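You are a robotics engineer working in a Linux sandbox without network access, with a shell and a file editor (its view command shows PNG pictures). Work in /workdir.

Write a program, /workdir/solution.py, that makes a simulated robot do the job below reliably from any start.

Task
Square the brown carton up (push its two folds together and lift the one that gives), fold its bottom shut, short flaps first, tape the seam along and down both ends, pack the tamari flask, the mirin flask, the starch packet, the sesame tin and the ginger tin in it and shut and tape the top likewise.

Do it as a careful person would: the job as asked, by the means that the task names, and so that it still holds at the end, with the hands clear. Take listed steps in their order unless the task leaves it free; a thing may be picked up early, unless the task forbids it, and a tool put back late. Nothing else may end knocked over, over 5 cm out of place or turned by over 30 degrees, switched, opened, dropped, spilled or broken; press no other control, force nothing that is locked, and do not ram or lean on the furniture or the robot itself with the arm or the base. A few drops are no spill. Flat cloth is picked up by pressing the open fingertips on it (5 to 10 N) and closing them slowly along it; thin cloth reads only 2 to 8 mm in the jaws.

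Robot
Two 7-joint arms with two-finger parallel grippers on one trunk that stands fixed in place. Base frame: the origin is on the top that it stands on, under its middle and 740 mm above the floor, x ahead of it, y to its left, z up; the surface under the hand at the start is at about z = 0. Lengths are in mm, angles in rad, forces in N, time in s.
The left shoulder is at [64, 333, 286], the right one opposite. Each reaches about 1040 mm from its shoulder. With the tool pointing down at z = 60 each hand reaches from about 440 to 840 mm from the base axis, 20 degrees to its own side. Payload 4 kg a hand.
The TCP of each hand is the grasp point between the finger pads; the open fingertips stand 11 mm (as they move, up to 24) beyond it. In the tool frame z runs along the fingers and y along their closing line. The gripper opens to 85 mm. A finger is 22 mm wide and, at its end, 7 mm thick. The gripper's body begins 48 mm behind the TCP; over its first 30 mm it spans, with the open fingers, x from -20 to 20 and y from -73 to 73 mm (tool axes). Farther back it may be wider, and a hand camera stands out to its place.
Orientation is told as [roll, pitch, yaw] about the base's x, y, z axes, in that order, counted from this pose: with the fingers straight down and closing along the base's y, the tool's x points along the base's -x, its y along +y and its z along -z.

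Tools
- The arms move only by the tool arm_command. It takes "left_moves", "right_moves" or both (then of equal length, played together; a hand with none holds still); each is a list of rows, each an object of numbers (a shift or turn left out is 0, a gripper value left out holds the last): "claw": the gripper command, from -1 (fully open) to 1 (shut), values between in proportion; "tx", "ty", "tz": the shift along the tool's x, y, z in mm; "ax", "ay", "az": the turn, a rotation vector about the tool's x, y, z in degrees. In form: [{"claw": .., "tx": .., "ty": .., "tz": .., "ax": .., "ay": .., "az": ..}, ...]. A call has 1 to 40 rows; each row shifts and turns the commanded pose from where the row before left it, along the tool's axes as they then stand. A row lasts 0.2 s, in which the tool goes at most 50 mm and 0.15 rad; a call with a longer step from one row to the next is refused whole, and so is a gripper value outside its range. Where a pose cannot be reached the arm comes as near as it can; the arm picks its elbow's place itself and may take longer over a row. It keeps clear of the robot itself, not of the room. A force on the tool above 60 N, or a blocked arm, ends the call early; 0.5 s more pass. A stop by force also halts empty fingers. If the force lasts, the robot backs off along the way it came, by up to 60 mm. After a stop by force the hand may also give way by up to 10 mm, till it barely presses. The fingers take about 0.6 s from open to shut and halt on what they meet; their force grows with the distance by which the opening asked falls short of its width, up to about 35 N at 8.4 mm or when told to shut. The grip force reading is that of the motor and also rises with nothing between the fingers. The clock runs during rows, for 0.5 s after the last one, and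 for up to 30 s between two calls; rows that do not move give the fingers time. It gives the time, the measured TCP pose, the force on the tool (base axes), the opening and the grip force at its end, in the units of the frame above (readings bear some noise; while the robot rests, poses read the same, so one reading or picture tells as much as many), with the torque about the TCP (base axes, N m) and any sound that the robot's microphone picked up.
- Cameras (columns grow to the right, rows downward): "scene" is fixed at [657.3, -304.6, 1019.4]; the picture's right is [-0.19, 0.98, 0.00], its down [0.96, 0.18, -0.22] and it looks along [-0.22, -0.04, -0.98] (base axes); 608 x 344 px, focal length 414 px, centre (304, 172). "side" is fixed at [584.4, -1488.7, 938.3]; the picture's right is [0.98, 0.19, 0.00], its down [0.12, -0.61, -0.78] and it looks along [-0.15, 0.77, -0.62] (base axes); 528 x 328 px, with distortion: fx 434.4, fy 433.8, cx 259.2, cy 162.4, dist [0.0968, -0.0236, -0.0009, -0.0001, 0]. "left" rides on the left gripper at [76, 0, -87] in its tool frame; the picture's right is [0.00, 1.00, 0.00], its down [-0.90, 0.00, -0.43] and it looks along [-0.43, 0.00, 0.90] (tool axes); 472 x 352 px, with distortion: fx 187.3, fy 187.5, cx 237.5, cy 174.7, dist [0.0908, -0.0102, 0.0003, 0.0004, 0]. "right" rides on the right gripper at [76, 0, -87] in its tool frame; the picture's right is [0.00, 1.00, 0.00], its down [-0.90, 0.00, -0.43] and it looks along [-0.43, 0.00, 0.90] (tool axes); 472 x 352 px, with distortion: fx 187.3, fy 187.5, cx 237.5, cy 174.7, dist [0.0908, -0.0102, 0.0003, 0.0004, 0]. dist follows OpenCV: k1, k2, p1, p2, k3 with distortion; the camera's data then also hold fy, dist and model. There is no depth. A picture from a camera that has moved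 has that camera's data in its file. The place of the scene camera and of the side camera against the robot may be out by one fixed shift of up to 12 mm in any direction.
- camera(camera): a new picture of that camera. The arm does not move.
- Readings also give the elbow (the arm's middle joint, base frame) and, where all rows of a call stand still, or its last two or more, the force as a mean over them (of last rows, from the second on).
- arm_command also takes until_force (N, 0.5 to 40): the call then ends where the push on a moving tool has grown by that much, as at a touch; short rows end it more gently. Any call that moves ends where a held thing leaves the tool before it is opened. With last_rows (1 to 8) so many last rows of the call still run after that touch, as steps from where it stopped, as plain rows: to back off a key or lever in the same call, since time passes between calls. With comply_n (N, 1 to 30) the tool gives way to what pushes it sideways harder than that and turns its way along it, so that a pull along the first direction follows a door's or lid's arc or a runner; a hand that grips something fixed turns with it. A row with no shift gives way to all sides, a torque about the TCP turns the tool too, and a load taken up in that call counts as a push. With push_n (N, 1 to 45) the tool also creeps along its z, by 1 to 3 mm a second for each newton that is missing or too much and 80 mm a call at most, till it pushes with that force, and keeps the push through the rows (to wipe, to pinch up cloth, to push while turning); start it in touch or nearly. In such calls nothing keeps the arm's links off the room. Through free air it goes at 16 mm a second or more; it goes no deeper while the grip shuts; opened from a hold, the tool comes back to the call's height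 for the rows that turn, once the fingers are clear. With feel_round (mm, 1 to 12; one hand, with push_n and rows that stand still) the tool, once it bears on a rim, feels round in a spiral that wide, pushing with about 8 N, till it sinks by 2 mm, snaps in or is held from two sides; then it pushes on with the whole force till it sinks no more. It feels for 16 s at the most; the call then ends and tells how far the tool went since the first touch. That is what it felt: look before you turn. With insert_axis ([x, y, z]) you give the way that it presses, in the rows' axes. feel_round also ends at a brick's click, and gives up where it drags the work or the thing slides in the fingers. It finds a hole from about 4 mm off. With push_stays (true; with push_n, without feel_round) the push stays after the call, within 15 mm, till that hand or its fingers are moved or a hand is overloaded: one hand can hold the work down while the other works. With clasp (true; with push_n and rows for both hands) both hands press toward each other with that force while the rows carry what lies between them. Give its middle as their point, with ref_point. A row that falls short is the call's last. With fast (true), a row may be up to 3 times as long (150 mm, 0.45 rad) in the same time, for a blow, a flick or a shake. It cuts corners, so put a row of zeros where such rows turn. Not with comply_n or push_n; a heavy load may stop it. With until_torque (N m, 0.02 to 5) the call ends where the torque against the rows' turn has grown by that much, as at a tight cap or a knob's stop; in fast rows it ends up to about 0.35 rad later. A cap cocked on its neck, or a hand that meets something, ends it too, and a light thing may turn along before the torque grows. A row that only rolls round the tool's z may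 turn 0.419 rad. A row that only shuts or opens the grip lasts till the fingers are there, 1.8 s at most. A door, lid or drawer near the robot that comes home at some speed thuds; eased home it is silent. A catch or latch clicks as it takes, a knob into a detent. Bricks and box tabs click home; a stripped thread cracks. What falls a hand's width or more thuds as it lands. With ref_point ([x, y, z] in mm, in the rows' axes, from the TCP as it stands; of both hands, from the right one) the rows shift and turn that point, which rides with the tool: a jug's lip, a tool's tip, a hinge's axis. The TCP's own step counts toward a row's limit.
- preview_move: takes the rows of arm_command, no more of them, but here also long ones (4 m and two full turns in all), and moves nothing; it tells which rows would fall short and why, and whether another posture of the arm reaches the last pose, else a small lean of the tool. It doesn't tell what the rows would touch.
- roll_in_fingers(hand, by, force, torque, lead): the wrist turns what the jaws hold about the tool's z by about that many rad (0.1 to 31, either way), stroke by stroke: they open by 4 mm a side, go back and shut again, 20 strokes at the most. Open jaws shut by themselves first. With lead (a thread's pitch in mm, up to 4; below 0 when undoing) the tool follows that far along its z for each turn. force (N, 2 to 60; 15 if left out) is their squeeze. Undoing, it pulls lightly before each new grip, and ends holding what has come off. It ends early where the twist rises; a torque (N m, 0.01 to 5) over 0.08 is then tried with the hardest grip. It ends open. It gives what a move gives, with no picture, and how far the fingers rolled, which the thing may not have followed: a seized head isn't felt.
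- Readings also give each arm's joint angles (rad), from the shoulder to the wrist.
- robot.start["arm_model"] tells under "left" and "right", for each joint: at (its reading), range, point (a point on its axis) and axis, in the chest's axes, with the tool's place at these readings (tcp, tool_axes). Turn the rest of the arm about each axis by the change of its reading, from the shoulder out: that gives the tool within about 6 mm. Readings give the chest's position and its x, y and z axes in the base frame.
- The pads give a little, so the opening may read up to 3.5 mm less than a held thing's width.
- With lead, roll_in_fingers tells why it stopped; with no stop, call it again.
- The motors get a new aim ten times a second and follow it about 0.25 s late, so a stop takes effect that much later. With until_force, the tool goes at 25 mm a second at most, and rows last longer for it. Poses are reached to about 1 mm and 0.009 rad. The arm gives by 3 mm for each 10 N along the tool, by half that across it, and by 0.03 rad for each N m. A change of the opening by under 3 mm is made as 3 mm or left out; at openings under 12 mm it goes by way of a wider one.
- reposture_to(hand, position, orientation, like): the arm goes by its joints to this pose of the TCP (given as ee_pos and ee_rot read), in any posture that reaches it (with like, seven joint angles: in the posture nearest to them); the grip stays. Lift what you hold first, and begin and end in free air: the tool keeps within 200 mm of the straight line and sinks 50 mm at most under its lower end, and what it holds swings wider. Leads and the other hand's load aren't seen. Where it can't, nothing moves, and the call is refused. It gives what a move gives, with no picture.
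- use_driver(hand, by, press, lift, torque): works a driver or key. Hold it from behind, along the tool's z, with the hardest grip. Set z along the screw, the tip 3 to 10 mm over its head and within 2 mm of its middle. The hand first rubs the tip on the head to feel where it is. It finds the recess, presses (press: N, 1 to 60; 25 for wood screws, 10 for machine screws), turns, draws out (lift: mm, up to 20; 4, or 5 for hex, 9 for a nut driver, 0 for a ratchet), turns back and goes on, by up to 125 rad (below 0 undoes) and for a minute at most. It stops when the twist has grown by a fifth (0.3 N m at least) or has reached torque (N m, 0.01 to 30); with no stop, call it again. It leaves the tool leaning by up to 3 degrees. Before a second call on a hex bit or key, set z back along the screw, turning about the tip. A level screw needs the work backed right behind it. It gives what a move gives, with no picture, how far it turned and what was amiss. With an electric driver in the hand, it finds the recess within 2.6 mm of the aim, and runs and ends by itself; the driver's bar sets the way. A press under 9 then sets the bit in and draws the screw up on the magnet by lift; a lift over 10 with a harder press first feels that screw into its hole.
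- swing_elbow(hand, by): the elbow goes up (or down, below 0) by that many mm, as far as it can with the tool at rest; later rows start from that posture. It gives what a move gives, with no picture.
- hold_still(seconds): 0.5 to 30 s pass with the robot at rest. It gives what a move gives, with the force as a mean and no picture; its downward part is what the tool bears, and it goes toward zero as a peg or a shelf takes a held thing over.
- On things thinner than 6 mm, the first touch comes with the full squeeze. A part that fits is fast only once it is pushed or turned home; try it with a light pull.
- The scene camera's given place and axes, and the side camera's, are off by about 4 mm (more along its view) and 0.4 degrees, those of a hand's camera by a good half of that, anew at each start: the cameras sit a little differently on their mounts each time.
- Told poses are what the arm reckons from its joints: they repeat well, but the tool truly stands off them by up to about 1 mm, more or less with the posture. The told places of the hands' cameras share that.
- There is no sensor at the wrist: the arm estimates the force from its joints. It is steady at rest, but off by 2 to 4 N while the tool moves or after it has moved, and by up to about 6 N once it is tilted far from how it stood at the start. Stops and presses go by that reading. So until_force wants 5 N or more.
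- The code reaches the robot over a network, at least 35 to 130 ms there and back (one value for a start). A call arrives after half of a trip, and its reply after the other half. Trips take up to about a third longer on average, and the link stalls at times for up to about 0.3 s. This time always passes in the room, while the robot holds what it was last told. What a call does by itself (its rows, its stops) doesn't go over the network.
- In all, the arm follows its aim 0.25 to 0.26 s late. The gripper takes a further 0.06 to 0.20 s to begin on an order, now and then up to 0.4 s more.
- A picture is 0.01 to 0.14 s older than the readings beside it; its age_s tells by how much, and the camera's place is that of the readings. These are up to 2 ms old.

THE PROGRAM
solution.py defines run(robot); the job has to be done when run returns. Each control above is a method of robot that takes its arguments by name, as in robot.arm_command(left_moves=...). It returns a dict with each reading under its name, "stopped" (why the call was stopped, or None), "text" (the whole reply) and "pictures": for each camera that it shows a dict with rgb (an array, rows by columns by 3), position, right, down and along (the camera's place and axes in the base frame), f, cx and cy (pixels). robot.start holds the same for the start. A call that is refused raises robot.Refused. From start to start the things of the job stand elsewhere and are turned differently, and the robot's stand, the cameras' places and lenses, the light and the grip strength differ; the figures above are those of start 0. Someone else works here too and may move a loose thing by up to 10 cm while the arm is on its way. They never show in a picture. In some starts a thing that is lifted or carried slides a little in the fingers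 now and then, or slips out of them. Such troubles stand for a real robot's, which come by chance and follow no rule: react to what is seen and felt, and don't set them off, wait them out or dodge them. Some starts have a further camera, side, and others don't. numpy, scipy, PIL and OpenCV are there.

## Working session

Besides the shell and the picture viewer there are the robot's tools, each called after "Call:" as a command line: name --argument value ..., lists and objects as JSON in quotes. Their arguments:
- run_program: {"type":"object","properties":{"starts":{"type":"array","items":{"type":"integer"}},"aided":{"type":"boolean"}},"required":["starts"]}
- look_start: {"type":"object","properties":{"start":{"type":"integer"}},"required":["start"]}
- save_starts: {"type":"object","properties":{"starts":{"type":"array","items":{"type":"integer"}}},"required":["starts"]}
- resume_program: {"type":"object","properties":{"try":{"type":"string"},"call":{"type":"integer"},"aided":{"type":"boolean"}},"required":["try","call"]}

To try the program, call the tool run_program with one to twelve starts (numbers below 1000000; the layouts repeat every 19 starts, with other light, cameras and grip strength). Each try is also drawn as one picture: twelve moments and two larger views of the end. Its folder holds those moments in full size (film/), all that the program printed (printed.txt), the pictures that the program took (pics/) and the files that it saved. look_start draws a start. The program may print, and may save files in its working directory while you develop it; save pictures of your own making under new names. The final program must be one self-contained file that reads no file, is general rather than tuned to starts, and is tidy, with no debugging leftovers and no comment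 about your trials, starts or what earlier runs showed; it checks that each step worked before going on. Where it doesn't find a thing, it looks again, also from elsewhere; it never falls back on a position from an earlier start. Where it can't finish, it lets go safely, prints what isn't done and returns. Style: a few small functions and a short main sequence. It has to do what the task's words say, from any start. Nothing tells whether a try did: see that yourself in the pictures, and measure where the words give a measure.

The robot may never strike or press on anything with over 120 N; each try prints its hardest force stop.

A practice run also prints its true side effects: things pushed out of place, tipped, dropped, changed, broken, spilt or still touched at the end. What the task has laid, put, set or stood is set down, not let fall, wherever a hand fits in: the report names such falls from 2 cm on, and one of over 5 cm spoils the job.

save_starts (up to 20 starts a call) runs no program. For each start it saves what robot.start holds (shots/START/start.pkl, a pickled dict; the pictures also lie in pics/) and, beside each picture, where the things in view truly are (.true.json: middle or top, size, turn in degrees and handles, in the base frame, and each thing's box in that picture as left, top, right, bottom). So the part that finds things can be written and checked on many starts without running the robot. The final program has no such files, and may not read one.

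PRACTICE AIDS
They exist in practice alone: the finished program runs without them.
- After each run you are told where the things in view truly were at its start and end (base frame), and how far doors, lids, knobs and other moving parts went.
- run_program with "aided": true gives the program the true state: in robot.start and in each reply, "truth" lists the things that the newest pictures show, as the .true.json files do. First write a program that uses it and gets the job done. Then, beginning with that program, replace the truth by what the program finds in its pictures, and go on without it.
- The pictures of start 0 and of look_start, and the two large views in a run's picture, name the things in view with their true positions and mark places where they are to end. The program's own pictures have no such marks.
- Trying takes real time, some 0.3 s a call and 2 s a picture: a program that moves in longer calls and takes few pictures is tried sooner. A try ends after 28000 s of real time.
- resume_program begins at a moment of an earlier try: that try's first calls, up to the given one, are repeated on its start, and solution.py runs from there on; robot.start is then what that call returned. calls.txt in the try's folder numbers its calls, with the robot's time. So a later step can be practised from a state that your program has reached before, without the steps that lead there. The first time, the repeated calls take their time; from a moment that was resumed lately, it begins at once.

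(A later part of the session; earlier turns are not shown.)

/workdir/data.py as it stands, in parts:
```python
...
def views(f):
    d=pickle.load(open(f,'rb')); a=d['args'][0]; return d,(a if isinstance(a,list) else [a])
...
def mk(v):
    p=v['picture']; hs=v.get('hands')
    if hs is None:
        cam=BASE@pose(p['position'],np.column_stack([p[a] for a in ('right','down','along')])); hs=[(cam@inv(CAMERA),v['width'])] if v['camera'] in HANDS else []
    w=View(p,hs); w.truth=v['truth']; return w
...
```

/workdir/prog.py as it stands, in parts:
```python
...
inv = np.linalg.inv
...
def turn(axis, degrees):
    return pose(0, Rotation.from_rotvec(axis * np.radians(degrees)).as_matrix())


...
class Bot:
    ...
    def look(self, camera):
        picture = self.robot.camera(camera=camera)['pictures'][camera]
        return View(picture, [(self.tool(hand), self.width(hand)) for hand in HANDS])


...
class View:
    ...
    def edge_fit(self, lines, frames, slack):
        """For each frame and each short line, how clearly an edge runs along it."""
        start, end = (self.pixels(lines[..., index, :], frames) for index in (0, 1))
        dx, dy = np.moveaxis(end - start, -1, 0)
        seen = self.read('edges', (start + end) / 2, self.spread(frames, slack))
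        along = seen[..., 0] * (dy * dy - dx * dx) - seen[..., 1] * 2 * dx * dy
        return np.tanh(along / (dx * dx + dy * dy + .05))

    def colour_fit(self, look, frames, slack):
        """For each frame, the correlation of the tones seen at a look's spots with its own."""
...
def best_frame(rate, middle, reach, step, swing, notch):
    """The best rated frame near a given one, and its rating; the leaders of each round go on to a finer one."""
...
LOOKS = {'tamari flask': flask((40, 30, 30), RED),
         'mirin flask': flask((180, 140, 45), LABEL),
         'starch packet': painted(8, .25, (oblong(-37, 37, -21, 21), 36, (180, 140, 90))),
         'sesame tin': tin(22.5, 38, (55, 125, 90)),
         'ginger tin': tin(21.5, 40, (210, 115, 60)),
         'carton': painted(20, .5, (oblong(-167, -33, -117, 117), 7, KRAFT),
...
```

```bash
cd /workdir && cat src/c_steps.py | tail -n +415; cat dev.py; cat lg.sh ev.sh data.py; cat /tmp/t6.py
```

```text
def seal(bot):
    """Fold the upper flaps, short ones first, and tape the seam."""
    if max(bot.box.flaps) < 15:
        shove(bot, WORK)
    if min(bot.box.flaps[:2]) < 45:
        fold_short_flaps(bot)
    fold_long_flaps(bot)
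    retry(fetch_gun, bot, hands=[R])
    run_tape(bot)
    stow_gun(bot)
    box = find_box(bot, bare=48)
    bot.travel(R, box.frame @ watch([-205, -80, box.top + 130], [-100, 0, box.top - 30], -Z, 15))
    check(min(box.flaps[2:]) > 80 and is_taped([bot.look(hand) for hand in HANDS], box),
          'the tape does not hold the seam')


def return_gun(bot):
    retry(slide_gun, bot, bot.homes['tape gun'], hands=[R])


# ---------------------------------------------------------------- turning over and packing

Good = namedtuple('Good', 'size slot attitude sidestep')
GOODS = {'tamari flask': Good((108, 33, 33), (72, -8, 8), lean(-25, 0, 90), 0),
         'mirin flask': Good((108, 33, 33), (34, -8, 8), lean(0, 0, 90), 12),
         'starch packet': Good((75, 45, 36), (-63, -8, 8), lean(25, 0, 90), 0),
         'sesame tin': Good((45, 45, 38), (-13, 33, 4), lean(0, -20, 0), 0),
         'ginger tin': Good((43, 43, 40), (-13, -33, 4), lean(0, 20, 0), 0)}
BACK_OF_TABLE = shift(800, 190, 0) @ turn(X, -27) @ shift(0, 50, 0), (720, 100, 300)


def turn_over(bot):
    """Clasp the carton between the left fingertips and the open right hand, and roll it over them."""
    def hands(middle, left_lean, right_lean, roll, off):
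        edge = np.sign(90 - right_lean) * 10 * (1 - sin(right_lean))
        return (touch(middle, lean(-20, left_lean, 90), [0, 74 + off, -10 * sin(left_lean)], Y),
                touch(middle @ turn(Y, roll), lean(0, -right_lean, 90), [0, -74 - off, edge], -Y, 60))

    def follow(*stations, off=-4, **options):
        path = [stations[0]]
        for a, b in zip(stations, stations[1:]):
            change = np.subtract(b[1:], a[1:])
            count = int(max(gap(a[0], b[0])[0] / 25, *np.abs(change) / 5)) + 1
            path += [(blend(a[0], b[0], share), *a[1:] + share * change)
                     for share in np.linspace(0, 1, count + 1)[1:]]
        bot.move(*zip(*[hands(*station, off) for station in path]), **options)

    start, aloft, end = raised(bot.box.frame, 89), spot(295, 110, 68, 205), raised(LANDING, 80)
    bot.grip_both(0, 60)
    for hand, tool, height in zip(HANDS, hands(start, 20, 17, 0, 15), (110, 150)):
        bot.travel(hand, raised(tool, height))
    follow((start, 20, 17, 0), off=15)
    follow((start, 20, 17, 0), step=4, wait=2)
    follow((start, 20, 17, 0), (raised(start, 60), 20, 17, 0),
           (blend(raised(start, 110), aloft, .7), 22, 30, 0), (aloft, 34, 65, 25))
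    follow((aloft, 34, 65, 25), (aloft, 34, 90, 90), (aloft, 34, 115, 155))
    follow((aloft, 34, 115, 155), (blend(aloft, end, .3), 26, 140, 180), (raised(end, 15), 20, 155, 180))
    follow((end, 20, 155, 180), step=4, wait=1)
    follow((end, 20, 155, 180), off=20, step=10)
    follow((raised(end, 130), 20, 155, 180), off=20)
    bot.box = Box(LANDING, UPRIGHT, (0, 0, 0, 0))
    find_box(bot)


def bend_long_flaps(bot, path, outcome):
    """Lead the fingertips along mirrored paths of points and normals, to leave the flaps at an angle."""
    def stroke(side):
        attitude, mirror = lean(-12 * (side > 0), 11 * side, 90 + 90 * side), np.array([1, side, 1])
        return [touch(bot.box.frame, attitude, point * mirror, normal * mirror) for point, normal in path]

    left, right = stroke(1), stroke(-1)
    bot.grip_both(0, 0)
    bot.travel(R, right[0])
    bot.travel(L, left[0])
    bot.move(left[1:-2], right[1:-2], step=12, wait=5)
    bot.move(left[-2:], right[-2:], step=20)
    box = find_box(bot, flaps=(*bot.box.flaps[:2], outcome, outcome))
    check(max(abs(flap - outcome) for flap in box.flaps[2:]) < 18, 'a long flap did not bend')


def splay(bot):
    """Bend the long flaps outward, out of the packing hand's way."""
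    def inside(angle, radius=52, off=2):
        normal = np.array([0, -cos(angle), sin(angle)])
        return [0, 72 + radius * sin(angle), 98 + radius * cos(angle)] + off * normal, normal

    sweep = map(inside, [*range(0, 106, 7), 105, 105, 105, *range(91, 34, -14)])
    bend_long_flaps(bot, [inside(0, 110, 8), inside(0, 52, 8), *sweep, inside(35, 130)], -52)


def unsplay(bot):
    """Stand the long flaps up again."""
    def outside(angle, off=0, up=0):
        return np.array([0, 74 + 72 * sin(angle) + off, 80 + 72 * cos(angle) + up]), Y

    sweep = map(outside, np.linspace(62, 0, 10))
    path = [outside(62, 14, 90), outside(62, 14), *sweep, outside(0, 15), outside(0, 15, 60)]
    bend_long_flaps(bot, path, -16)


def choose_grasp(name, frame, blocks):
    """The most upright grasp across a good that the arm reaches and that keeps clear of the blocks."""
    def drawback(choice):
        pitch, tool = choice
        room = clearance(R, tool, width + 20, blocks)
        return abs(pitch) / 8 + max(0, 10 - room) / 3 + abs(posture(R, tool)[6]) / 10

    length, width, height = GOODS[name].size
    choices = [(pitch, backed(frame @ spot(0, 0, yaw, height - 18) @ turn(Y, pitch) @ DOWN, tip(width)))
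               for yaw in range(0, 360, 180 if length > width else 30) for pitch in range(-32, 33, 8)]
    choices = [(pitch, tool) for pitch, tool in choices
               if reaches(R, tool, backed(tool, 50), raised(tool, 110))]
    check(choices, f'the {name} lies out of reach')
    return min(choices, key=drawback)[1]


def pick(bot, name):
    blocks = [(bot.places[other], GOODS[other].size) for other in GOODS
              if other != name and other in bot.places]
    blocks += [(bot.box.frame, (218, 282, 150)), BACK_OF_TABLE]
    width = GOODS[name].size[1]
    bot.grip(R, 85)
    frame = close_in(bot, name, lambda frame: raised(choose_grasp(name, frame, blocks), 110))
    grasp = choose_grasp(name, frame, blocks)
    bot.go(R, backed(grasp, 50), width + 20)
    bot.feel(R, grasp)
    check(near(bot.goal[R], grasp, 6, 5), f'the fingers met something on the way to the {name}')
    bot.grip(R, 0)
    check(abs(bot.width(R) - width) < 6, f'the {name} is not between the fingers')
    bot.carrying = name
    del bot.places[name]
    bot.go(R, raised(grasp, 210))


def put(bot, name):
    """Lower the good onto its slot, the hand leaning away from the nearest wall."""
    def tool(aside=0):
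        slope = gap(pose(0), aim(0, -attitude[:3, 2], x=X))[1]
        middle = np.add(slot, [-aside, 0, height / 2 * cos(slope) + width / 2 * sin(slope)])
        return backed(bot.box.frame @ shift(middle) @ attitude, height / 2 - 18 + tip(width))

    (_, width, height), slot, attitude, sidestep = GOODS[name]
    bot.travel(R, backed(tool(sidestep), 215))
    seen = locate_box([bot.look(hand) for hand in HANDS], bot.box)
    bot.box = bot.box._replace(frame=(seen or bot.box).frame)
    bot.go(R, [backed(tool(sidestep), 200), backed(tool(sidestep), 50)], step=25)
    if sidestep:
        bot.feel(R, backed(tool(sidestep), 4))
    bot.feel(R, tool(), step=4)
    check(bot.width(R) > width - 6, f'the {name} slipped out of the fingers')
    bot.carrying = None
    bot.grip(R, width + 7)
    bot.go(R, backed(bot.goal[R], 30), step=8)
    bot.go(R, backed(bot.goal[R], 170))
    check(locate([bot.look(R)], name, bot.box.frame @ shift(slot), 30) is not None,
          f'the {name} is not in the carton')


def pack_good(bot, name):
    bot.travel(L, REST)
    pick(bot, name)
    put(bot, name)


def pack(bot):
    survey(bot, *GOODS)
    nearest = min(bot.places[name][0, 3] for name in GOODS)
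    retry(shove, bot, spot(np.clip(nearest - 210, 185, 265), 175, 85))
    retry(splay, bot)
    for name in GOODS:
        retry(pack_good, bot, name)
    find_box(bot)
    retry(unsplay, bot)


# ---------------------------------------------------------------- the job

STAGES = (('squaring the carton up', square_up),
          ('shutting and taping its bottom', partial(retry, seal)),
          ('turning it over', turn_over),
          ('packing it', pack),
          ('shutting and taping its top', partial(retry, seal)),
          ('putting the tape gun back', return_gun))


def run(robot):
    bot = Bot(robot)
    for index, (_, stage) in enumerate(STAGES):
        try:
            stage(bot)
        except Trouble as trouble:
            print(f'Stopped: {trouble}. Not done:', ', '.join(name for name, _ in STAGES[index:]) + '.')
            with suppress(Trouble):
                back_off(bot)
            return
    print('The carton is packed and taped shut.')
"""logging, and the true state in place of chosen seeing functions"""
import sys, pickle, os, numpy as np, cv2, traceback
import prog as P
from prog import *
import util
np.set_printoptions(precision=1,suppress=True,linewidth=250)
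WATCH={}; N=[0]; LOG=[None]; BOT=[None]
def log(*a):
    print(*a,file=LOG[0],flush=True)
def where():
    f=[l for l in traceback.extract_stack() if l.filename.endswith('prog.py') and l.name not in ('call','move','go','grip','grip_both','travel','look','run','<listcomp>','feel','close_on_flap','roll','follow')]
    return f'{f[-1].name}:{f[-1].lineno}' if f else ''
def xyy(F): return None if F is None else np.array([F[0,3],F[1,3],np.degrees(np.arctan2(F[1,0],F[0,0]))])
def tframe(t,name):
    if name=='carton':
        c=t.get('brown carton inside')
        return c and BASE@spot(*c['top'][:2],c['yaw'])@shift(70,42,0)
    c=t.get('red tape gun' if name=='tape gun' else name)
    return c and BASE@spot(*c['centre'][:2],c['yaw'])
def merged(views):
    t={}
    for v in views: t.update(v.truth)
    return t
def tbox(t,box):
    expected,top,flaps=box[:3]
    c=t.get('brown carton inside')
    if not c: return None
    y0=xyy(expected)[2]; F=spot(*at(BASE,c['top'])[:2],y0+(c['yaw']+45-y0+90)%180-90); a=list(flaps); known=[0]*4
    for n,v in t.items():
        if n.endswith('flap'):
            p=at(inv(F)@BASE,v['pivot'])
            if p[2]>top-20: i=(0 if p[0]>0 else 1) if abs(p[0])>80 else (2 if p[1]>0 else 3); a[i]=v['now']; known[i]=1
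    b=box._replace(frame=F,flaps=tuple(a)); tbox.known=known; return b
def rough_gun(p):
    im=util.rect(p,inv(BASE),850,1300,-250,250,res=2,z=54).astype(float); b,g,r=im.transpose(2,0,1)
    m=((r>1.45*g)&(abs(g-b)<.22*r)&(r>90)).astype(np.uint8); d=cv2.distanceTransform(m,cv2.DIST_L2,3); i,j=np.unravel_index(d.argmax(),d.shape)
    return spot(850+2*j+10,250-2*i-38,90)
def t_search_table(views,names):
    t=merged(views); o={n:tframe(t,n) for n in names}
    if 'tape gun' in names and o['tape gun'] is None: o['tape gun']=rough_gun(views[0].picture)
    return {n:f for n,f in o.items() if f is not None}
def t_locate(views,name,frame,reach): return tframe(merged(views),name)
def t_locate_held_gun(view,expected):
    t=view.truth.get('red tape gun')
    if not t: return None
    tool=expected@GUN_GRASP; return tool@inv(t_gun_grasp(view,tool))
def t_locate_box(views,expected): return tbox(merged(views),expected)
def gun_hand(x,z,a): return shift(x,-17,z)@turn(Y,-a)@DOWN
def t_gun_grasp(view,tool):
    t=view.truth.get('red tape gun')
    if not t: return GUN_GRASP
    c,k=at(inv(tool)@BASE,[t['centre'],t['handles'][0]]); d=c-k; a=np.degrees(np.arctan2(d[2],d[0])); e=-at(gun_hand(0,0,a),c); return gun_hand(e[0],e[2]+29,a)
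def t_is_taped(*a): return True
def t_is_inside(*a): return True
def brief(r):
    if isinstance(r,dict): return {k:brief(v) for k,v in r.items()}
    if isinstance(r,Box): return f'{xyy(r.frame)} {np.round(r.flaps)}'
    if isinstance(r,np.ndarray) and r.shape==(4,4): return f'{xyy(r)}' if abs(r[2,2]-1)<1e-6 else f'{r[:3,3]} a{np.degrees(np.arctan2(r[0,2],-r[2,2])):.1f}'
    return r
def carton(t):
    c=t.get('brown carton')
    return '' if not c else f"[{at(BASE,c['centre'])} yaw {c['yaw']+45} tilt {c['tilt']} "+' '.join(''.join(w[0] for w in n.split()[2:])+'=%.0f'%v['now'] for n,v in sorted(t.items()) if 'now' in v and 'carton' in n)+']'
SEE=('locate','locate_box','locate_held_gun','is_taped')
def plain(a):
    if isinstance(a,P.View): return dict(picture=a.picture,truth=a.truth,camera=a.name,hands=a.hands)
    if isinstance(a,Box): return dict(box=tuple(a))
    return [plain(x) for x in a] if isinstance(a,list) else a
def install(truthful=SEE):
    if hasattr(P,'_orig'): return
    P._orig=1; LOG[0]=open('log.txt','w'); os.makedirs('see',exist_ok=True)
    call=Bot.call
    def logged(s,control,**k):
        BOT[0]=s; w=where()
        try: r=call(s,control,**k)
        except Trouble as e: log(w,'TROUBLE',e); raise
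        hs=[h for h in HANDS if h+'_moves' in k or k.get('hand')==h]; st=s.state; N[0]+=1
        log(f"#{N[0]} {st['t']:.0f}s {w}",*[f"{h[0].upper()}{s.tool(h)[:3,3].round()} e{gap(s.tool(h),s.goal[h])[0]:.0f} F{s.force(h)} w{s.width(h):.1f}" for h in hs],*[l for l in st['text'].split('\n') if l.startswith('heard')],r or '')
        if r: print(f"#{N[0]}",w,r)
        if w.split(':')[0] in WATCH and control=='arm_command':
            v=s.look(WATCH[w.split(':')[0]]); cv2.imwrite(f'w{N[0]-1:03d}.png',v.picture['rgb'][:,:,::-1]); log('        ',carton(v.truth))
        pickle.dump({k:v for k,v in st.items() if k!='pictures'},open('end.state','wb'))
        return r
    Bot.call=logged
    def look(s,camera):
        r=s.robot.camera(camera=camera); N[0]+=1; hs=[(s.tool(h),s.width(h)) for h in HANDS]; v=P.View(r['pictures'][camera],hs); v.hands=hs
        v.picture=r['pictures'][camera]; v.truth={t['name']:t for t in r.get('truth',[])}; v.name=camera; v.jaws=s.width(camera) if camera in HANDS else None; return v
    Bot.look=look
    def wrap(name):
        own=getattr(P,name,None); true=globals()['t_'+name]
        def f(*a):
            w=where(); views=a[0] if isinstance(a[0],list) else [a[0]]; t=merged(views)
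            r=(true if name in truthful else own)(*a)
            pickle.dump(dict(fn=name,where=w,args=[plain(x) for x in a],result=plain(r)),open(f'see/{N[0]:03d}_{name}.pkl','wb'))
            T=true(*a) if t else None; note='q%.2f'%P.NOTE[-1] if name not in truthful and hasattr(P,'NOTE') else ''
            if name=='locate_held_gun': tool=a[1]@GUN_GRASP; o=[g is not None and brief(inv(g)@tool) for g in (r,T)]
            elif name=='locate_box': o=[brief(r),T and r and f'err {xyy(inv(T.frame)@r.frame)} {np.round(np.subtract(r.flaps,T.flaps)*tbox.known)}',carton(t)]
            elif name=='locate': o=[a[1],brief(r),T is not None and r is not None and f'err {xyy(inv(T)@r)}',carton(t) if a[1]=='carton' else '']
            else: o=[a[1] if name=='is_inside' else carton(t),r]
            log(f'   #{N[0]} {w} {name}',note,*o)
            if w.startswith('put') and name=='locate': F=BOT[0].box.frame; log('      ',[(n[:3],at(inv(F)@BASE,t[n]['centre']).round().tolist(),t[n].get('tilt')) for n in GOODS if n in t and np.abs(at(inv(F)@BASE,t[n]['centre'])).max()<110])
            return r
        setattr(P,name,f)
    for n in SEE: wrap(n)
    def chk(good,complaint):
        if not good: log('TROUBLE',where(),complaint); raise Trouble(complaint)
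    P.check=chk
def go(robot,main=None,truthful=()):
    install(truthful)
    try: (main or P.run)(robot); print('done')
    except Trouble as e: w=[f'{l.name}:{l.lineno}' for l in traceback.extract_tb(e.__traceback__) if l.filename.endswith('prog.py')]; print('TROUBLE',e,w); log('TROUBLE',e,w)
#!/bin/sh
# lg.sh run [from [to]]: compact log
sed -e 's/  */ /g' -e 's/\[ /[/g' -e 's/\. / /g' -e 's/\.\]/]/g' -e 's/ [lrfb]tf=-\?[01] / /g' -e 's/ [lrfb]tf=-\?[01] / /g' runs/$1*/log.txt | grep -v 'find_box:[0-9]* [LR]\[' | sed -n "${2:-1},${3:-\$}p"
#!/bin/sh
# ev.sh run [from [to]]: events only
./lg.sh "$@" | grep -v '^#.* e[0-3] F[^s]*$' | sed -e 's/ tilt 90//' -e 's/ tilt 0//' | cut -c1-${W:-200}
import pickle,glob,numpy as np,util,dev
from prog import *
def views(f):
    d=pickle.load(open(f,'rb')); a=d['args'][0]; return d,(a if isinstance(a,list) else [a])
def layout(f): return int(f.split('_start')[1].split('/')[0])
def mk(v):
    p=v['picture']; hs=v.get('hands')
    if hs is None:
        cam=BASE@pose(p['position'],np.column_stack([p[a] for a in ('right','down','along')])); hs=[(cam@inv(CAMERA),v['width'])] if v['camera'] in HANDS else []
    w=View(p,hs); w.truth=v['truth']; return w
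def draw(view,lines,frame,k=2,im=None,col=(0,255,0)):
    if im is None:
        im=view.picture['rgb'][:,:,::-1].copy(); im[view.free<.5]=im[view.free<.5]//2+np.uint8([90,0,0]); im=cv2.resize(im,None,fx=k,fy=k,interpolation=cv2.INTER_CUBIC)
    for u in view.pixels(lines.reshape(-1,2,3).mean(1),frame): cv2.circle(im,(int((u[0]+.5)*k),int((u[1]+.5)*k)),1,col,-1)
    return im
def err(F,G,name=''):
    e=dev.xyy(inv(G)@F)
    if 'flask' not in name and name not in('carton','tape gun'): e[2]=(e[2]+90)%180-90
    return e
import sys; sys.path.insert(0,'/workdir')
from data import *
rows_=[]
for f in sys.argv[1:]:
    d,vs=views(f); rows_+= [v['picture']['rgb'][:,:,::-1][0:260,60:412] for v in vs]
rows_=[cv2.resize(r,None,fx=1.4,fy=1.4,interpolation=cv2.INTER_CUBIC) for r in rows_]
n=3
while len(rows_)%n: rows_.append(rows_[0]*0)
cv2.imwrite('v/a.png',np.vstack([np.hstack(rows_[i:i+n]) for i in range(0,len(rows_),n)]))
```

```bash
cd /workdir && ls runs | tail -14; for r in 067_start115 067_start116 067_start118 067_start120; do echo == $r; ./ev.sh $r | cut -c1-220 | head -24; done
```

```text
065_start3
066_start11
067_start114
067_start115
067_start116
067_start118
067_start120
067_start122
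067_start123
067_start124
067_start127
067_start129
067_start130
067_start132
== 067_start115
 #8 survey:585 locate q0.28 carton [781.7 -93.1 14.3] err [-0.2 -1.2 -0.7] 
 #10 close_in:601 locate q0.04 carton [785.1 -95 13.6] err [2.7 -3.9 -1.4] 
#14 42s raise_flap:700 R[863 -152 20] e6 F[2.8 -3.5 6.2] w75.9 
#15 43s raise_flap:700 R[860 -145 30] e6 F[-0.2 -1.8 6.1] w75.9 
#16 44s raise_flap:700 R[859 -140 37] e6 F[1.4 -2.1 6.6] w70.7 
#17 46s raise_flap:700 R[858 -132 41] e7 F[-2.5 -2.8 9.9] w68.3 
#18 48s raise_flap:700 R[856 -125 48] e8 F[-0.5 -2.5 13.6] w65.9 
#19 50s raise_flap:700 R[854 -115 52] e9 F[0.7 -4 12.6] w62.4 
 #22 close_in:601 locate q-0.03 carton None False 
 #27 survey:585 locate q0.27 carton [776.3 -83.9 16.4] err [0.4 1.4 0.4] 
 #29 close_in:601 locate q-0.01 carton None False 
 #34 survey:585 locate q0.26 carton [776.1 -83.8 16.3] err [0.2 1.5 0.3] 
 #36 close_in:601 locate q-0.02 carton None False 
 #41 survey:585 locate q0.26 carton [776.1 -84 16.4] err [0.2 1.3 0.4] 
 #43 close_in:601 locate q-0.03 carton None False 
 #51 survey:585 locate q0.25 carton [776.4 -84 16.3] err [0.5 1.2 0.3] 
 #53 close_in:601 locate q-0.03 carton None False 
 #58 survey:585 locate q0.27 carton [776.1 -84 16.4] err [0.3 1.3 0.4] 
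 #60 close_in:601 locate q-0.03 carton None False 
 #65 survey:585 locate q0.26 carton [776.4 -83.9 16.4] err [0.5 1.3 0.4] 
 #67 close_in:601 locate q-0.02 carton None False 
 #72 survey:585 locate q0.27 carton [776.3 -84.1 16.3] err [0.4 1.2 0.3] 
 #74 close_in:601 locate q-0.03 carton None False 
 #82 survey:585 locate q0.25 carton [776.3 -83.7 16.3] err [0.5 1.5 0.3] 
== 067_start116
 #8 survey:585 locate q0.13 carton [896.8 -150.6 3.3] err [-3.1 -0.5 -0.7] 
 #10 close_in:601 locate q-0.12 carton None False 
 #15 survey:585 locate q0.14 carton [897 -150.4 3.3] err [-2.9 -0.4 -0.7] 
 #17 close_in:601 locate q-0.12 carton None False 
 #22 survey:585 locate q0.14 carton [896.8 -150.5 3.2] err [-3.1 -0.5 -0.8] 
 #24 close_in:601 locate q-0.12 carton None False 
 #29 survey:585 locate q0.14 carton [896.8 -150.4 3.2] err [-3.1 -0.4 -0.8] 
 #31 close_in:601 locate q-0.11 carton None False 
TROUBLE back_off:636 out of reach
 #39 survey:585 locate q0.15 carton [896.7 -150.5 3.2] err [-3.2 -0.5 -0.8] 
 #41 close_in:601 locate q-0.11 carton None False 
 #46 survey:585 locate q0.14 carton [897 -150.5 3.2] err [-2.9 -0.5 -0.8] 
 #48 close_in:601 locate q-0.12 carton None False 
 #53 survey:585 locate q0.13 carton [896.9 -150.2 3.5] err [-3 -0.2 -0.5] 
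 #55 close_in:601 locate q-0.12 carton None False 
 #60 survey:585 locate q0.15 carton [897 -150.4 3.3] err [-2.9 -0.4 -0.7] 
 #62 close_in:601 locate q-0.11 carton None False 
TROUBLE back_off:636 out of reach
 #70 survey:585 locate q0.14 carton [897 -150.4 3.3] err [-2.9 -0.4 -0.7] 
 #72 close_in:601 locate q-0.14 carton None False 
 #77 survey:585 locate q0.14 carton [896.9 -150.1 3.2] err [-3 -0.1 -0.8] 
 #79 close_in:601 locate q-0.13 carton None False 
 #84 survey:585 locate q0.14 carton [896.7 -150.4 3.5] err [-3.2 -0.4 -0.5] 
 #86 close_in:601 locate q-0.13 carton None False 
== 067_start118
 #8 survey:585 locate q0.18 carton [775.1 -104.3 -29 ] err [0.1 -0.4 -1 ] [[713.5 -71.4 2 ] yaw -28.0 bbf=0 bw=178 fbf=0 lbf=0 lw=2 rbf=-0 rw=2]
 #10 close_in:601 locate q0.01 carton [773.9 -105.3 -28.3] err [-0.5 -1.8 -0.3] [[713.5 -71.4 2 ] yaw -28.0 bbf=0 bw=178 fbf=0 lbf=0 lw=2 rbf=-0 rw=2]
#13 42s raise_flap:697 R[794 -197 17] e4 F[0.3 -1.3 8.6] w85.6 
#14 44s raise_flap:700 R[794 -198 20] e6 F[-1.8 -4.2 10.6] w78.8 
#15 45s raise_flap:700 R[798 -191 29] e5 F[-0.8 -3 9.3] w76.8 
#16 47s raise_flap:700 R[800 -187 36] e4 F[-0.7 -4.9 7.3] w72.8 
#17 48s raise_flap:700 R[804 -181 42] e7 F[-1.3 -5 12.8] w70.4 
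#18 49s raise_flap:700 R[808 -173 48] e8 F[-4.5 -5.5 15.2] w66.4 
#19 51s raise_flap:700 R[813 -164 53] e10 F[-4.5 -5.8 18.2] w62.5 
 #22 close_in:601 locate q-0.05 carton None False [[719.1 -53 2 ] yaw -27.0 bbf=-26 bw=178 fbf=0 lbf=0 lw=2 rbf=0 rw=2]
 #27 survey:585 locate q0.16 carton [781.3 -85.7 -28 ] err [0.2 -0.9 -1 ] [[719.1 -53 2 ] yaw -27.0 bbf=-26 bw=178 fbf=0 lbf=0 lw=2 rbf=0 rw=2]
 #29 close_in:601 locate q-0.05 carton None False [[719.1 -53 2 ] yaw -27.0 bbf=-26 bw=178 fbf=0 lbf=0 lw=2 rbf=0 rw=2]
 #34 survey:585 locate q0.16 carton [781.4 -85.6 -28 ] err [0.3 -0.7 -1 ] [[719.1 -53 2 ] yaw -27.0 bbf=-26 bw=178 fbf=0 lbf=0 lw=2 rbf=0 rw=2]
 #36 close_in:601 locate q-0.04 carton None False [[719.1 -53 2 ] yaw -27.0 bbf=-26 bw=178 fbf=0 lbf=0 lw=2 rbf=0 rw=2]
 #41 survey:585 locate q0.16 carton [781.8 -85.5 -28 ] err [0.6 -0.4 -1 ] [[719.1 -53 2 ] yaw -27.0 bbf=-26 bw=178 fbf=0 lbf=0 lw=2 rbf=0 rw=2]
 #43 close_in:601 locate q-0.04 carton None False [[719.1 -53 2 ] yaw -27.0 bbf=-26 bw=178 fbf=0 lbf=0 lw=2 rbf=0 rw=2]
 #51 survey:585 locate q0.16 carton [782.1 -85.5 -28 ] err [0.8 -0.3 -1 ] [[719.1 -53 2 ] yaw -27.0 bbf=-26 bw=178 fbf=0 lbf=0 lw=2 rbf=0 rw=2]
 #53 close_in:601 locate q-0.04 carton None False [[719.1 -53 2 ] yaw -27.0 bbf=-26 bw=178 fbf=0 lbf=0 lw=2 rbf=0 rw=2]
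 #58 survey:585 locate q0.16 carton [781.9 -85.5 -28 ] err [0.7 -0.4 -1 ] [[719.1 -53 2 ] yaw -27.0 bbf=-26 bw=178 fbf=0 lbf=0 lw=2 rbf=0 rw=2]
 #60 close_in:601 locate q-0.04 carton None False [[719.1 -53 2 ] yaw -27.0 bbf=-26 bw=178 fbf=0 lbf=0 lw=2 rbf=0 rw=2]
 #65 survey:585 locate q0.16 carton [781.9 -85.5 -28 ] err [0.6 -0.4 -1 ] [[719.1 -53 2 ] yaw -27.0 bbf=-26 bw=178 fbf=0 lbf=0 lw=2 rbf=0 rw=2]
 #67 close_in:601 locate q-0.04 carton None False [[719.1 -53 2 ] yaw -27.0 bbf=-26 bw=178 fbf=0 lbf=0 lw=2 rbf=0 rw=2]
 #72 survey:585 locate q0.15 carton [781.7 -85.6 -28.3] err [0.5 -0.6 -1.3] [[719.1 -53 2 ] yaw -27.0 bbf=-26 bw=178 fbf=0 lbf=0 lw=2 rbf=0 rw=2]
 #74 close_in:601 locate q-0.04 carton None False [[719.1 -53 2 ] yaw -27.0 bbf=-26 bw=178 fbf=0 lbf=0 lw=2 rbf=0 rw=2]
== 067_start120
 #8 survey:585 locate q0.34 carton [731.7 9.4 85.8] err [-0.5 1.3 -0.2] [[727.6 -60.1 2 ] yaw 86.0 bbf=0 bw=178 fbf=0 lbf=0 lw=2]
 #10 close_in:601 locate q0.14 carton [731.7 9.8 86 ] err [-0.1 1.3 0 ] [[727.6 -60.1 2 ] yaw 86.0 bbf=0 bw=178 fbf=0 lbf=0 lw=2 rtf=-0]
#13 39s raise_flap:697 R[808 65 18] e5 F[-0.4 -1.1 6.7] w85.1 
#14 40s raise_flap:700 R[808 65 20] e6 F[3.4 -1.3 5.6] w80.3 
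#15 42s raise_flap:700 R[804 66 32] e7 F[2.5 -0.9 7.3] w77.3 
#16 44s raise_flap:700 R[798 66 39] e7 F[4.1 -0.7 6.5] w73.3 
#17 45s raise_flap:700 R[792 67 36] e0 F[1.8 0.5 1.2] w66.2 stopped in row 2 (right hand): the held thing left the tool; the commanded pose is now the measured one
#20 49s raise_flap:700 R[771 67 48] e5 F[2.2 -0.8 9.8] w60.7 
TROUBLE raise_flap:701 the flap slid off the finger
#22 53s back_off:636 R[749 69 208] e5 F[1.7 -0.1 0 ] w72.9 
#23 54s raise_flap:693 R[749 69 207] e6 F[1.4 -0.4 0 ] w85.1 
 #25 close_in:601 locate q0.12 carton [707.6 6.6 89.8] err [-0.5 0.7 -0.2] [[707.8 -62.9 2 ] yaw 90.0 bbf=-7 bw=178 fbf=0 lbf=0 lw=2 rtf=0]
 #27 close_in:601 locate q0.11 carton [707.7 6.6 89.5] err [-0.5 0.5 -0.5] [[707.8 -62.9 2 ] yaw 90.0 bbf=-7 bw=178 fbf=0 lbf=0 lw=2 rtf=0]
#30 65s raise_flap:697 R[780 66 18] e4 F[-0.4 -1 5.6] w85.5 
#31 66s raise_flap:700 R[782 67 20] e6 F[3.8 -0.3 6.1] w80.3 
#32 68s raise_flap:700 R[777 67 32] e8 F[4.2 -1.5 8.2] w77.0 
#33 70s raise_flap:700 R[767 67 35] e0 F[0.9 -0.2 1.8] w70.7 stopped in row 4 (right hand): the held thing left the tool; the commanded pose is now the measured one
#37 75s raise_flap:700 R[743 67 48] e4 F[2.1 -0.6 9.5] w60.3 
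TROUBLE raise_flap:701 the flap slid off the finger
#39 79s back_off:636 R[720 67 208] e5 F[0.6 -1.1 -0.4] w72.2 
#40 80s raise_flap:693 R[720 67 208] e5 F[0.9 -1.3 -0.2] w85.1 
 #42 close_in:601 locate q0.04 carton [685.2 4.5 90.8] err [0.3 1.4 -0.2] [[688 -65.8 2 ] yaw 91.0 bbf=-13 bw=178 fbf=0 lbf=0 lw=2 rtf=0]
 #44 close_in:601 locate q0.04 carton [685.5 4.1 90.8] err [-0.1 1 -0.2] [[688 -65.8 2 ] yaw 91.0 bbf=-13 bw=178 fbf=0 lbf=0 lw=2 rtf=0]
#47 91s raise_flap:697 R[757 66 18] e5 F[-0.3 1 4.8] w85.1 
```

```bash
cd /workdir && ls runs/067_start116/see runs/067_start115/see | head -30; python /tmp/t6.py runs/067_start116/see/010_locate.pkl runs/067_start115/see/010_locate.pkl runs/067_start115/see/022_locate.pkl runs/067_start118/see/022_locate.pkl runs/067_start124/see/010_locate.pkl runs/067_start130/see/010_locate.pkl
```

```text
runs/067_start115/see:
008_locate.pkl
010_locate.pkl
022_locate.pkl
027_locate.pkl
029_locate.pkl
034_locate.pkl
036_locate.pkl
041_locate.pkl
043_locate.pkl
051_locate.pkl
053_locate.pkl
058_locate.pkl
060_locate.pkl
065_locate.pkl
067_locate.pkl
072_locate.pkl
074_locate.pkl
082_locate.pkl
084_locate.pkl
089_locate.pkl
091_locate.pkl
096_locate.pkl
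098_locate.pkl
103_locate.pkl
105_locate.pkl
113_locate.pkl
115_locate.pkl
120_locate.pkl
122_locate.pkl
```

View /workdir/v/a.png

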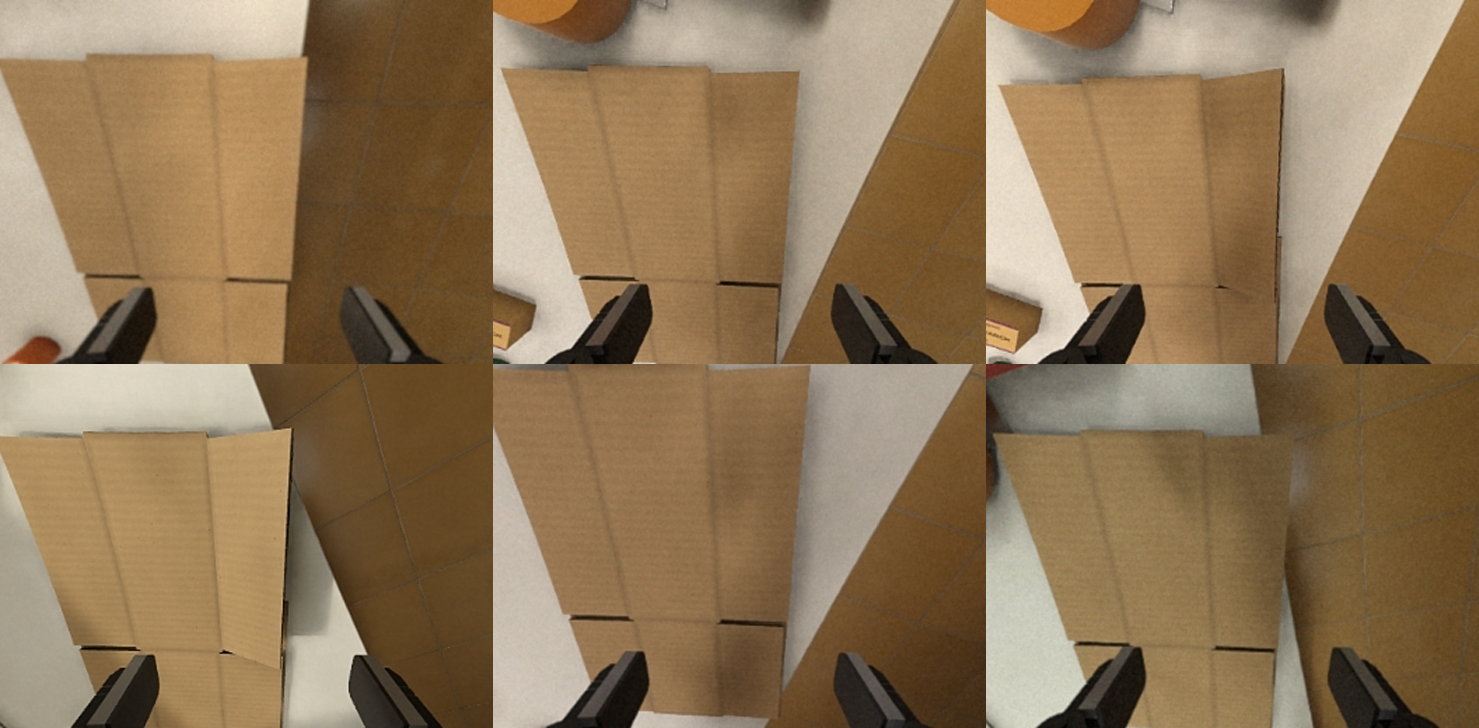

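```bash
cd /workdir && for k in 114 115 118 123 120 122 127 129; do echo == $k; ./lg.sh 067_start$k | grep -E 'raise_flap|close_in.*locate' | grep -v ':693' | head -12 | cut -c1-130 | sed -e 's/raise_flap//' -e 's/close_in:601 locate//'; done
```

```text
== 114
 #10  q0.04 carton [776.2 17.4 -13.2] err [2.2 -1.7 -1.2] [[705.7 33.9 2 ] yaw -12.0 tilt 0 bbf=0 bw=178 fbf=0 
#11 39s :695 R[815 -81 35] e1 F[0.2 -1.5 1.1] w85.2 
#12 41s :696 R[794 -61 22] e0 F[0.7 -1.4 0 ] w85.2 
#13 42s :697 R[794 -60 18] e5 F[-1.5 -1.9 8.6] w85.7 
#14 43s :700 R[795 -60 20] e5 F[-1.1 -4.6 8.9] w82.5 
#15 44s :700 R[798 -54 31] e6 F[-1.7 -3.1 8.6] w78.9 
#16 46s :700 R[799 -49 39] e7 F[-2 -5.4 10.5] w75.1 
#17 48s :700 R[800 -42 41] e6 F[-0.4 -4.9 9.2] w73.6 
#18 50s :700 R[802 -34 47] e7 F[-2.3 -6.9 12.6] w68.9 
#19 51s :700 R[804 -25 52] e9 F[-2.8 -6.1 14.3] w65.6 
#20 52s :702 R[800 -34 57] e1 F[0.1 -0.6 2.6] w86.0 
#21 55s :704 R[793 -61 169] e1 F[-0 0.7 0.8] w85.2 
== 115
 #10  q0.04 carton [785.1 -95 13.6] err [2.7 -3.9 -1.4] 
#11 38s :695 R[865 -166 35] e1 F[0.3 -0.4 1.2] w85.3 
#12 40s :696 R[861 -151 22] e1 F[1 -1.8 -0.9] w85.3 
#13 41s :697 R[861 -151 16] e3 F[-0.4 -0.6 4.7] w85.6 
#14 42s :700 R[863 -152 20] e6 F[2.8 -3.5 6.2] w75.9 
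#15 43s :700 R[860 -145 30] e6 F[-0.2 -1.8 6.1] w75.9 
#16 44s :700 R[859 -140 37] e6 F[1.4 -2.1 6.6] w70.7 
#17 46s :700 R[858 -132 41] e7 F[-2.5 -2.8 9.9] w68.3 
#18 48s :700 R[856 -125 48] e8 F[-0.5 -2.5 13.6] w65.9 
#19 50s :700 R[854 -115 52] e9 F[0.7 -4 12.6] w62.4 
#20 51s :702 R[854 -125 57] e1 F[0.8 0.4 1.2] w85.3 
#21 54s :704 R[861 -151 168] e2 F[0.8 -0.3 -0.8] w85.3 
== 118
 #10  q0.01 carton [773.9 -105.3 -28.3] err [-0.5 -1.8 -0.3] [[713.5 -71.4 2 ] yaw -28.0 tilt 0 bbf=0 bw=178 fb
#11 40s :695 R[786 -210 34] e1 F[1 -0.8 -0.5] w85.1 
#12 42s :696 R[793 -197 22] e1 F[0 -1.6 1.1] w85.1 
#13 42s :697 R[794 -197 17] e4 F[0.3 -1.3 8.6] w85.6 
#14 44s :700 R[794 -198 20] e6 F[-1.8 -4.2 10.6] w78.8 
#15 45s :700 R[798 -191 29] e5 F[-0.8 -3 9.3] w76.8 
#16 47s :700 R[800 -187 36] e4 F[-0.7 -4.9 7.3] w72.8 
#17 48s :700 R[804 -181 42] e7 F[-1.3 -5 12.8] w70.4 
#18 49s :700 R[808 -173 48] e8 F[-4.5 -5.5 15.2] w66.4 
#19 51s :700 R[813 -164 53] e10 F[-4.5 -5.8 18.2] w62.5 
#20 52s :702 R[805 -173 57] e1 F[-0.4 -1.6 3.1] w85.1 
#21 55s :704 R[792 -199 169] e0 F[-0.7 -0.7 0.3] w85.1 
== 123
 #10  q0.17 carton [708.6 28 5.9] err [1.8 -2.2 -0.1] [[637.8 22.6 2 ] yaw 6.0 tilt 0 bbf=0 bw=178 fbf=0 lbf=0 
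#11 39s :695 R[777 -52 35] e1 F[-2 1.4 -0.7] w85.2 
#12 41s :696 R[775 -38 22] e1 F[-1.9 1.5 -1.3] w85.2 
#13 42s :697 R[776 -37 17] e4 F[-4 1.1 9 ] w85.6 
#14 43s :700 R[777 -37 19] e5 F[-0.9 -1.6 7.6] w80.8 
#15 44s :700 R[777 -31 31] e6 F[0.4 -3.8 7.2] w77.6 
#16 46s :700 R[777 -25 38] e6 F[-3 -2 7.4] w74.0 
#17 48s :700 R[776 -19 42] e7 F[-1.7 -1.1 9.2] w71.2 
#18 49s :700 R[775 -10 48] e8 F[-1.6 -4 12 ] w68.0 
#19 50s :700 R[774 -1 52] e9 F[-3.2 -3.3 12.8] w64.0 
#20 52s :702 R[773 -11 57] e1 F[-2.9 4.5 0.4] w84.8 
#21 55s :704 R[776 -38 168] e1 F[-2.1 1.2 -0.7] w84.8 
== 120
 #10  q0.14 carton [731.7 9.8 86 ] err [-0.1 1.3 0 ] [[727.6 -60.1 2 ] yaw 86.0 tilt 0 bbf=0 bw=178 fbf=0 lbf=0
#11 36s :695 R[823 63 34] e1 F[1.3 -0.5 -1.7] w85.1 
#12 38s :696 R[808 65 22] e0 F[1.5 -0.4 -1.1] w85.1 
#13 39s :697 R[808 65 18] e5 F[-0.4 -1.1 6.7] w85.1 
#14 40s :700 R[808 65 20] e6 F[3.4 -1.3 5.6] w80.3 
#15 42s :700 R[804 66 32] e7 F[2.5 -0.9 7.3] w77.3 
#16 44s :700 R[798 66 39] e7 F[4.1 -0.7 6.5] w73.3 
#17 45s :700 R[792 67 36] e0 F[1.8 0.5 1.2] w66.2 stopped in row 2 (right hand): the held thing left the tool; the comma
#18 46s :700 R[787 67 35] e1 F[0 -0.8 3.5] w67.3 
#19 48s :700 R[778 67 40] e1 F[0.4 -0.4 2.1] w65.1 
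#20 49s :700 R[771 67 48] e5 F[2.2 -0.8 9.8] w60.7 
TROUBLE :701 the flap slid off the finger
== 122
 #10  q-0.02 carton None False [[832.3 -122.3 2 ] yaw 15.0 tilt 0 bbf=0 bw=178 fbf=0 lbf=0 lw=2]
 #17  q-0.01 carton None False [[832.3 -122.3 2 ] yaw 15.0 tilt 0 bbf=0 bw=178 fbf=0 lbf=0 lw=2]
 #24  q-0.02 carton None False [[832.3 -122.3 2 ] yaw 15.0 tilt 0 bbf=0 bw=178 fbf=0 lbf=0 lw=2]
 #31  q-0.01 carton None False [[832.3 -122.3 2 ] yaw 15.0 tilt 0 bbf=0 bw=178 fbf=0 lbf=0 lw=2]
 #41  q-0.02 carton None False [[832.3 -122.3 2 ] yaw 15.0 tilt 0 bbf=0 bw=178 fbf=0 lbf=0 lw=2]
 #48  q-0.02 carton None False [[832.3 -122.3 2 ] yaw 15.0 tilt 0 bbf=0 bw=178 fbf=0 lbf=0 lw=2]
 #55  q-0.02 carton None False [[832.3 -122.3 2 ] yaw 15.0 tilt 0 bbf=0 bw=178 fbf=0 lbf=0 lw=2]
 #62  q-0.02 carton None False [[832.3 -122.3 2 ] yaw 15.0 tilt 0 bbf=0 bw=178 fbf=0 lbf=0 lw=2]
 #72  q0.00 carton [902.4 -107.6 15 ] err [1.8 -4.3 -0 ] [[832.3 -122.3 2 ] yaw 15.0 tilt 0 bbf=0 bw=178 fbf=0 
#73 161s :695 R[983 -177 35] e1 F[1.9 -1.8 -0.3] w85.2 
#74 163s :696 R[979 -162 22] e0 F[1.3 -3.3 0.7] w85.2 
#75 164s :697 R[980 -161 18] e5 F[1.1 -1.3 5.2] w85.2 
== 127
 #10  q0.10 carton [794.9 -95.4 8.7] err [1.8 0.1 0.7] 
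#11 39s :695 R[867 -172 35] e0 F[0.1 -0.2 -1.2] w85.1 
#12 40s :696 R[865 -158 22] e0 F[0.1 -1.1 0 ] w85.1 
#13 42s :697 R[866 -157 17] e4 F[-1.7 -0.1 6 ] w85.7 
#14 43s :700 R[867 -158 20] e6 F[0.4 -2.5 7.3] w79.2 
#15 44s :700 R[866 -153 31] e6 F[1.9 -3.6 6.4] w76.7 
#16 46s :700 R[866 -146 38] e6 F[2.4 -3.4 8 ] w72.8 
#17 47s :700 R[865 -142 41] e0 F[1.4 -1.3 1 ] w67.5 stopped in row 3 (right hand): the held thing left the tool; the com
#18 48s :700 R[863 -135 36] e3 F[3.5 0 3.5] w69.7 
#19 50s :700 R[861 -129 40] e1 F[1.6 -0.9 3.1] w66.4 
#20 51s :700 R[860 -121 48] e4 F[1.6 -3.5 8 ] w60.8 
TROUBLE :701 the flap slid off the finger
== 129
 #10  q0.11 carton [889.3 -51.3 10 ] err [4.1 -4.2 -1 ] 
#11 39s :695 R[939 -131 34] e0 F[-0.4 1.3 -0.8] w85.1 
#12 40s :696 R[936 -116 22] e0 F[-0.9 -0.8 1 ] w85.1 
#13 41s :697 R[937 -116 18] e5 F[-1.9 -1.3 7.6] w85.7 
#14 42s :700 R[938 -117 22] e8 F[-1.1 -4.2 9.5] w77.9 
#15 45s :700 R[936 -106 31] e0 F[-1 0.6 1.6] w75.2 stopped in row 4 (right hand): the held thing left the tool; the comm
#16 46s :700 R[936 -105 29] e6 F[-0.1 3.8 6 ] w76.3 
#17 47s :700 R[935 -101 33] e2 F[0.4 -1.2 1.7] w72.4 
#18 49s :700 R[933 -96 36] e1 F[0.8 1.1 1.5] w68.8 
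#19 50s :700 R[931 -88 40] e1 F[-0.8 0.7 2.7] w66.1 
#20 51s :700 R[931 -80 49] e6 F[-2.9 -2.8 9.3] w60.5 
TROUBLE :701 the flap slid off the finger
```

```bash
cd /workdir && cat > /tmp/r1.py <<'E'
import sys; sys.path.insert(0,'/workdir')
from data import *
import prog as P
from multiprocessing import Pool
def job(f):
    d,vs=views(f)
    if d['args'][1]!='carton' or len(vs)>1: return None
    v=mk(vs[0]); look=LOOKS['carton']; mid=d['args'][2]
    def parts(frames,slack): return v.edge_fit(look.lines,frames,slack).mean(axis=1), v.colour_fit(look,frames,slack)
    def rate(frames,slack): a,b=parts(frames,slack); return a+b*look.trust
    F,r=best_frame(rate,mid,110,20,180,20)
    def rate2(frames,slack):
        far=(np.linalg.norm(frames[:,:2,3]-F[:2,3],axis=1)>15)|(np.abs(frames[:,0,0]*F[0,0]+frames[:,1,0]*F[1,0])<.98)
        return rate(frames,slack)*far
    G,r2=best_frame(rate2,mid,110,20,180,20)
    flip=F@turn(Z,180); H,r3=best_frame(rate,flip,8,4,4,2)
    a,b=parts(F[None],.15)
    return f[5:],round(float(a[0]),2),round(float(b[0]),2),round(float(r),2),'other',round(float(r2),2),dev.xyy(inv(F)@G).round(),'flip',round(float(r3),2)
fs=[f for k in (114,115,116,118,120,122,123,124,127,129,130,132) for f in sorted(glob.glob(f'runs/067_start{k}/see/0[0-4]*_locate.pkl'))[1:3]]
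with Pool(4) as p:
    for r in p.map(job,fs):
        if r: print(*r)
E
python /tmp/r1.py; nproc
```

```text
067_start114/see/010_locate.pkl 0.46 0.66 0.79 other 0.52 [-15.  -0.  -0.] flip 0.59
067_start114/see/022_locate.pkl 0.4 0.64 0.72 other 0.54 [ -16.    5. -179.] flip 0.66
067_start115/see/010_locate.pkl 0.47 0.63 0.79 other 0.51 [-1. 15.  0.] flip 0.62
067_start115/see/022_locate.pkl 0.41 0.62 0.72 other 0.54 [ 0. 15.  0.] flip 0.65
067_start116/see/010_locate.pkl 0.55 0.16 0.63 other 0.42 [-2. 15. -0.] flip 0.47
067_start118/see/010_locate.pkl 0.55 0.42 0.76 other 0.46 [-15.   0.   0.] flip 0.63
067_start118/see/022_locate.pkl 0.48 0.43 0.7 other 0.47 [-15.   0.  -0.] flip 0.68
067_start120/see/010_locate.pkl 0.55 0.69 0.89 other 0.61 [16. -0.  0.] flip 0.83
067_start120/see/025_locate.pkl 0.51 0.72 0.87 other 0.6 [16. -0.  0.] flip 0.85
067_start122/see/010_locate.pkl 0.48 0.51 0.73 other 0.5 [ 138.    0. -179.] flip 0.55
067_start123/see/010_locate.pkl 0.57 0.7 0.92 other 0.58 [-23.   0.  -0.] flip 0.76
067_start123/see/022_locate.pkl 0.49 0.68 0.83 other 0.56 [-15.   0.   0.] flip 0.76
067_start124/see/010_locate.pkl 0.45 0.52 0.71 other 0.48 [42.  1.  0.] flip 0.56
067_start127/see/010_locate.pkl 0.55 0.6 0.85 other 0.52 [-1. 16. -0.] flip 0.76
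067_start127/see/025_locate.pkl 0.51 0.71 0.86 other 0.55 [-16.  -0.   1.] flip 0.8
067_start129/see/010_locate.pkl 0.48 0.76 0.86 other 0.55 [-15.  -0.  -0.] flip 0.64
067_start129/see/025_locate.pkl 0.48 0.76 0.86 other 0.57 [ -14.    4. -179.] flip 0.68
067_start130/see/010_locate.pkl 0.49 0.43 0.7 other 0.46 [-1. 15. -1.] flip 0.52
067_start132/see/010_locate.pkl 0.5 0.47 0.73 other 0.5 [-0. 15.  1.] flip 0.55
2
```

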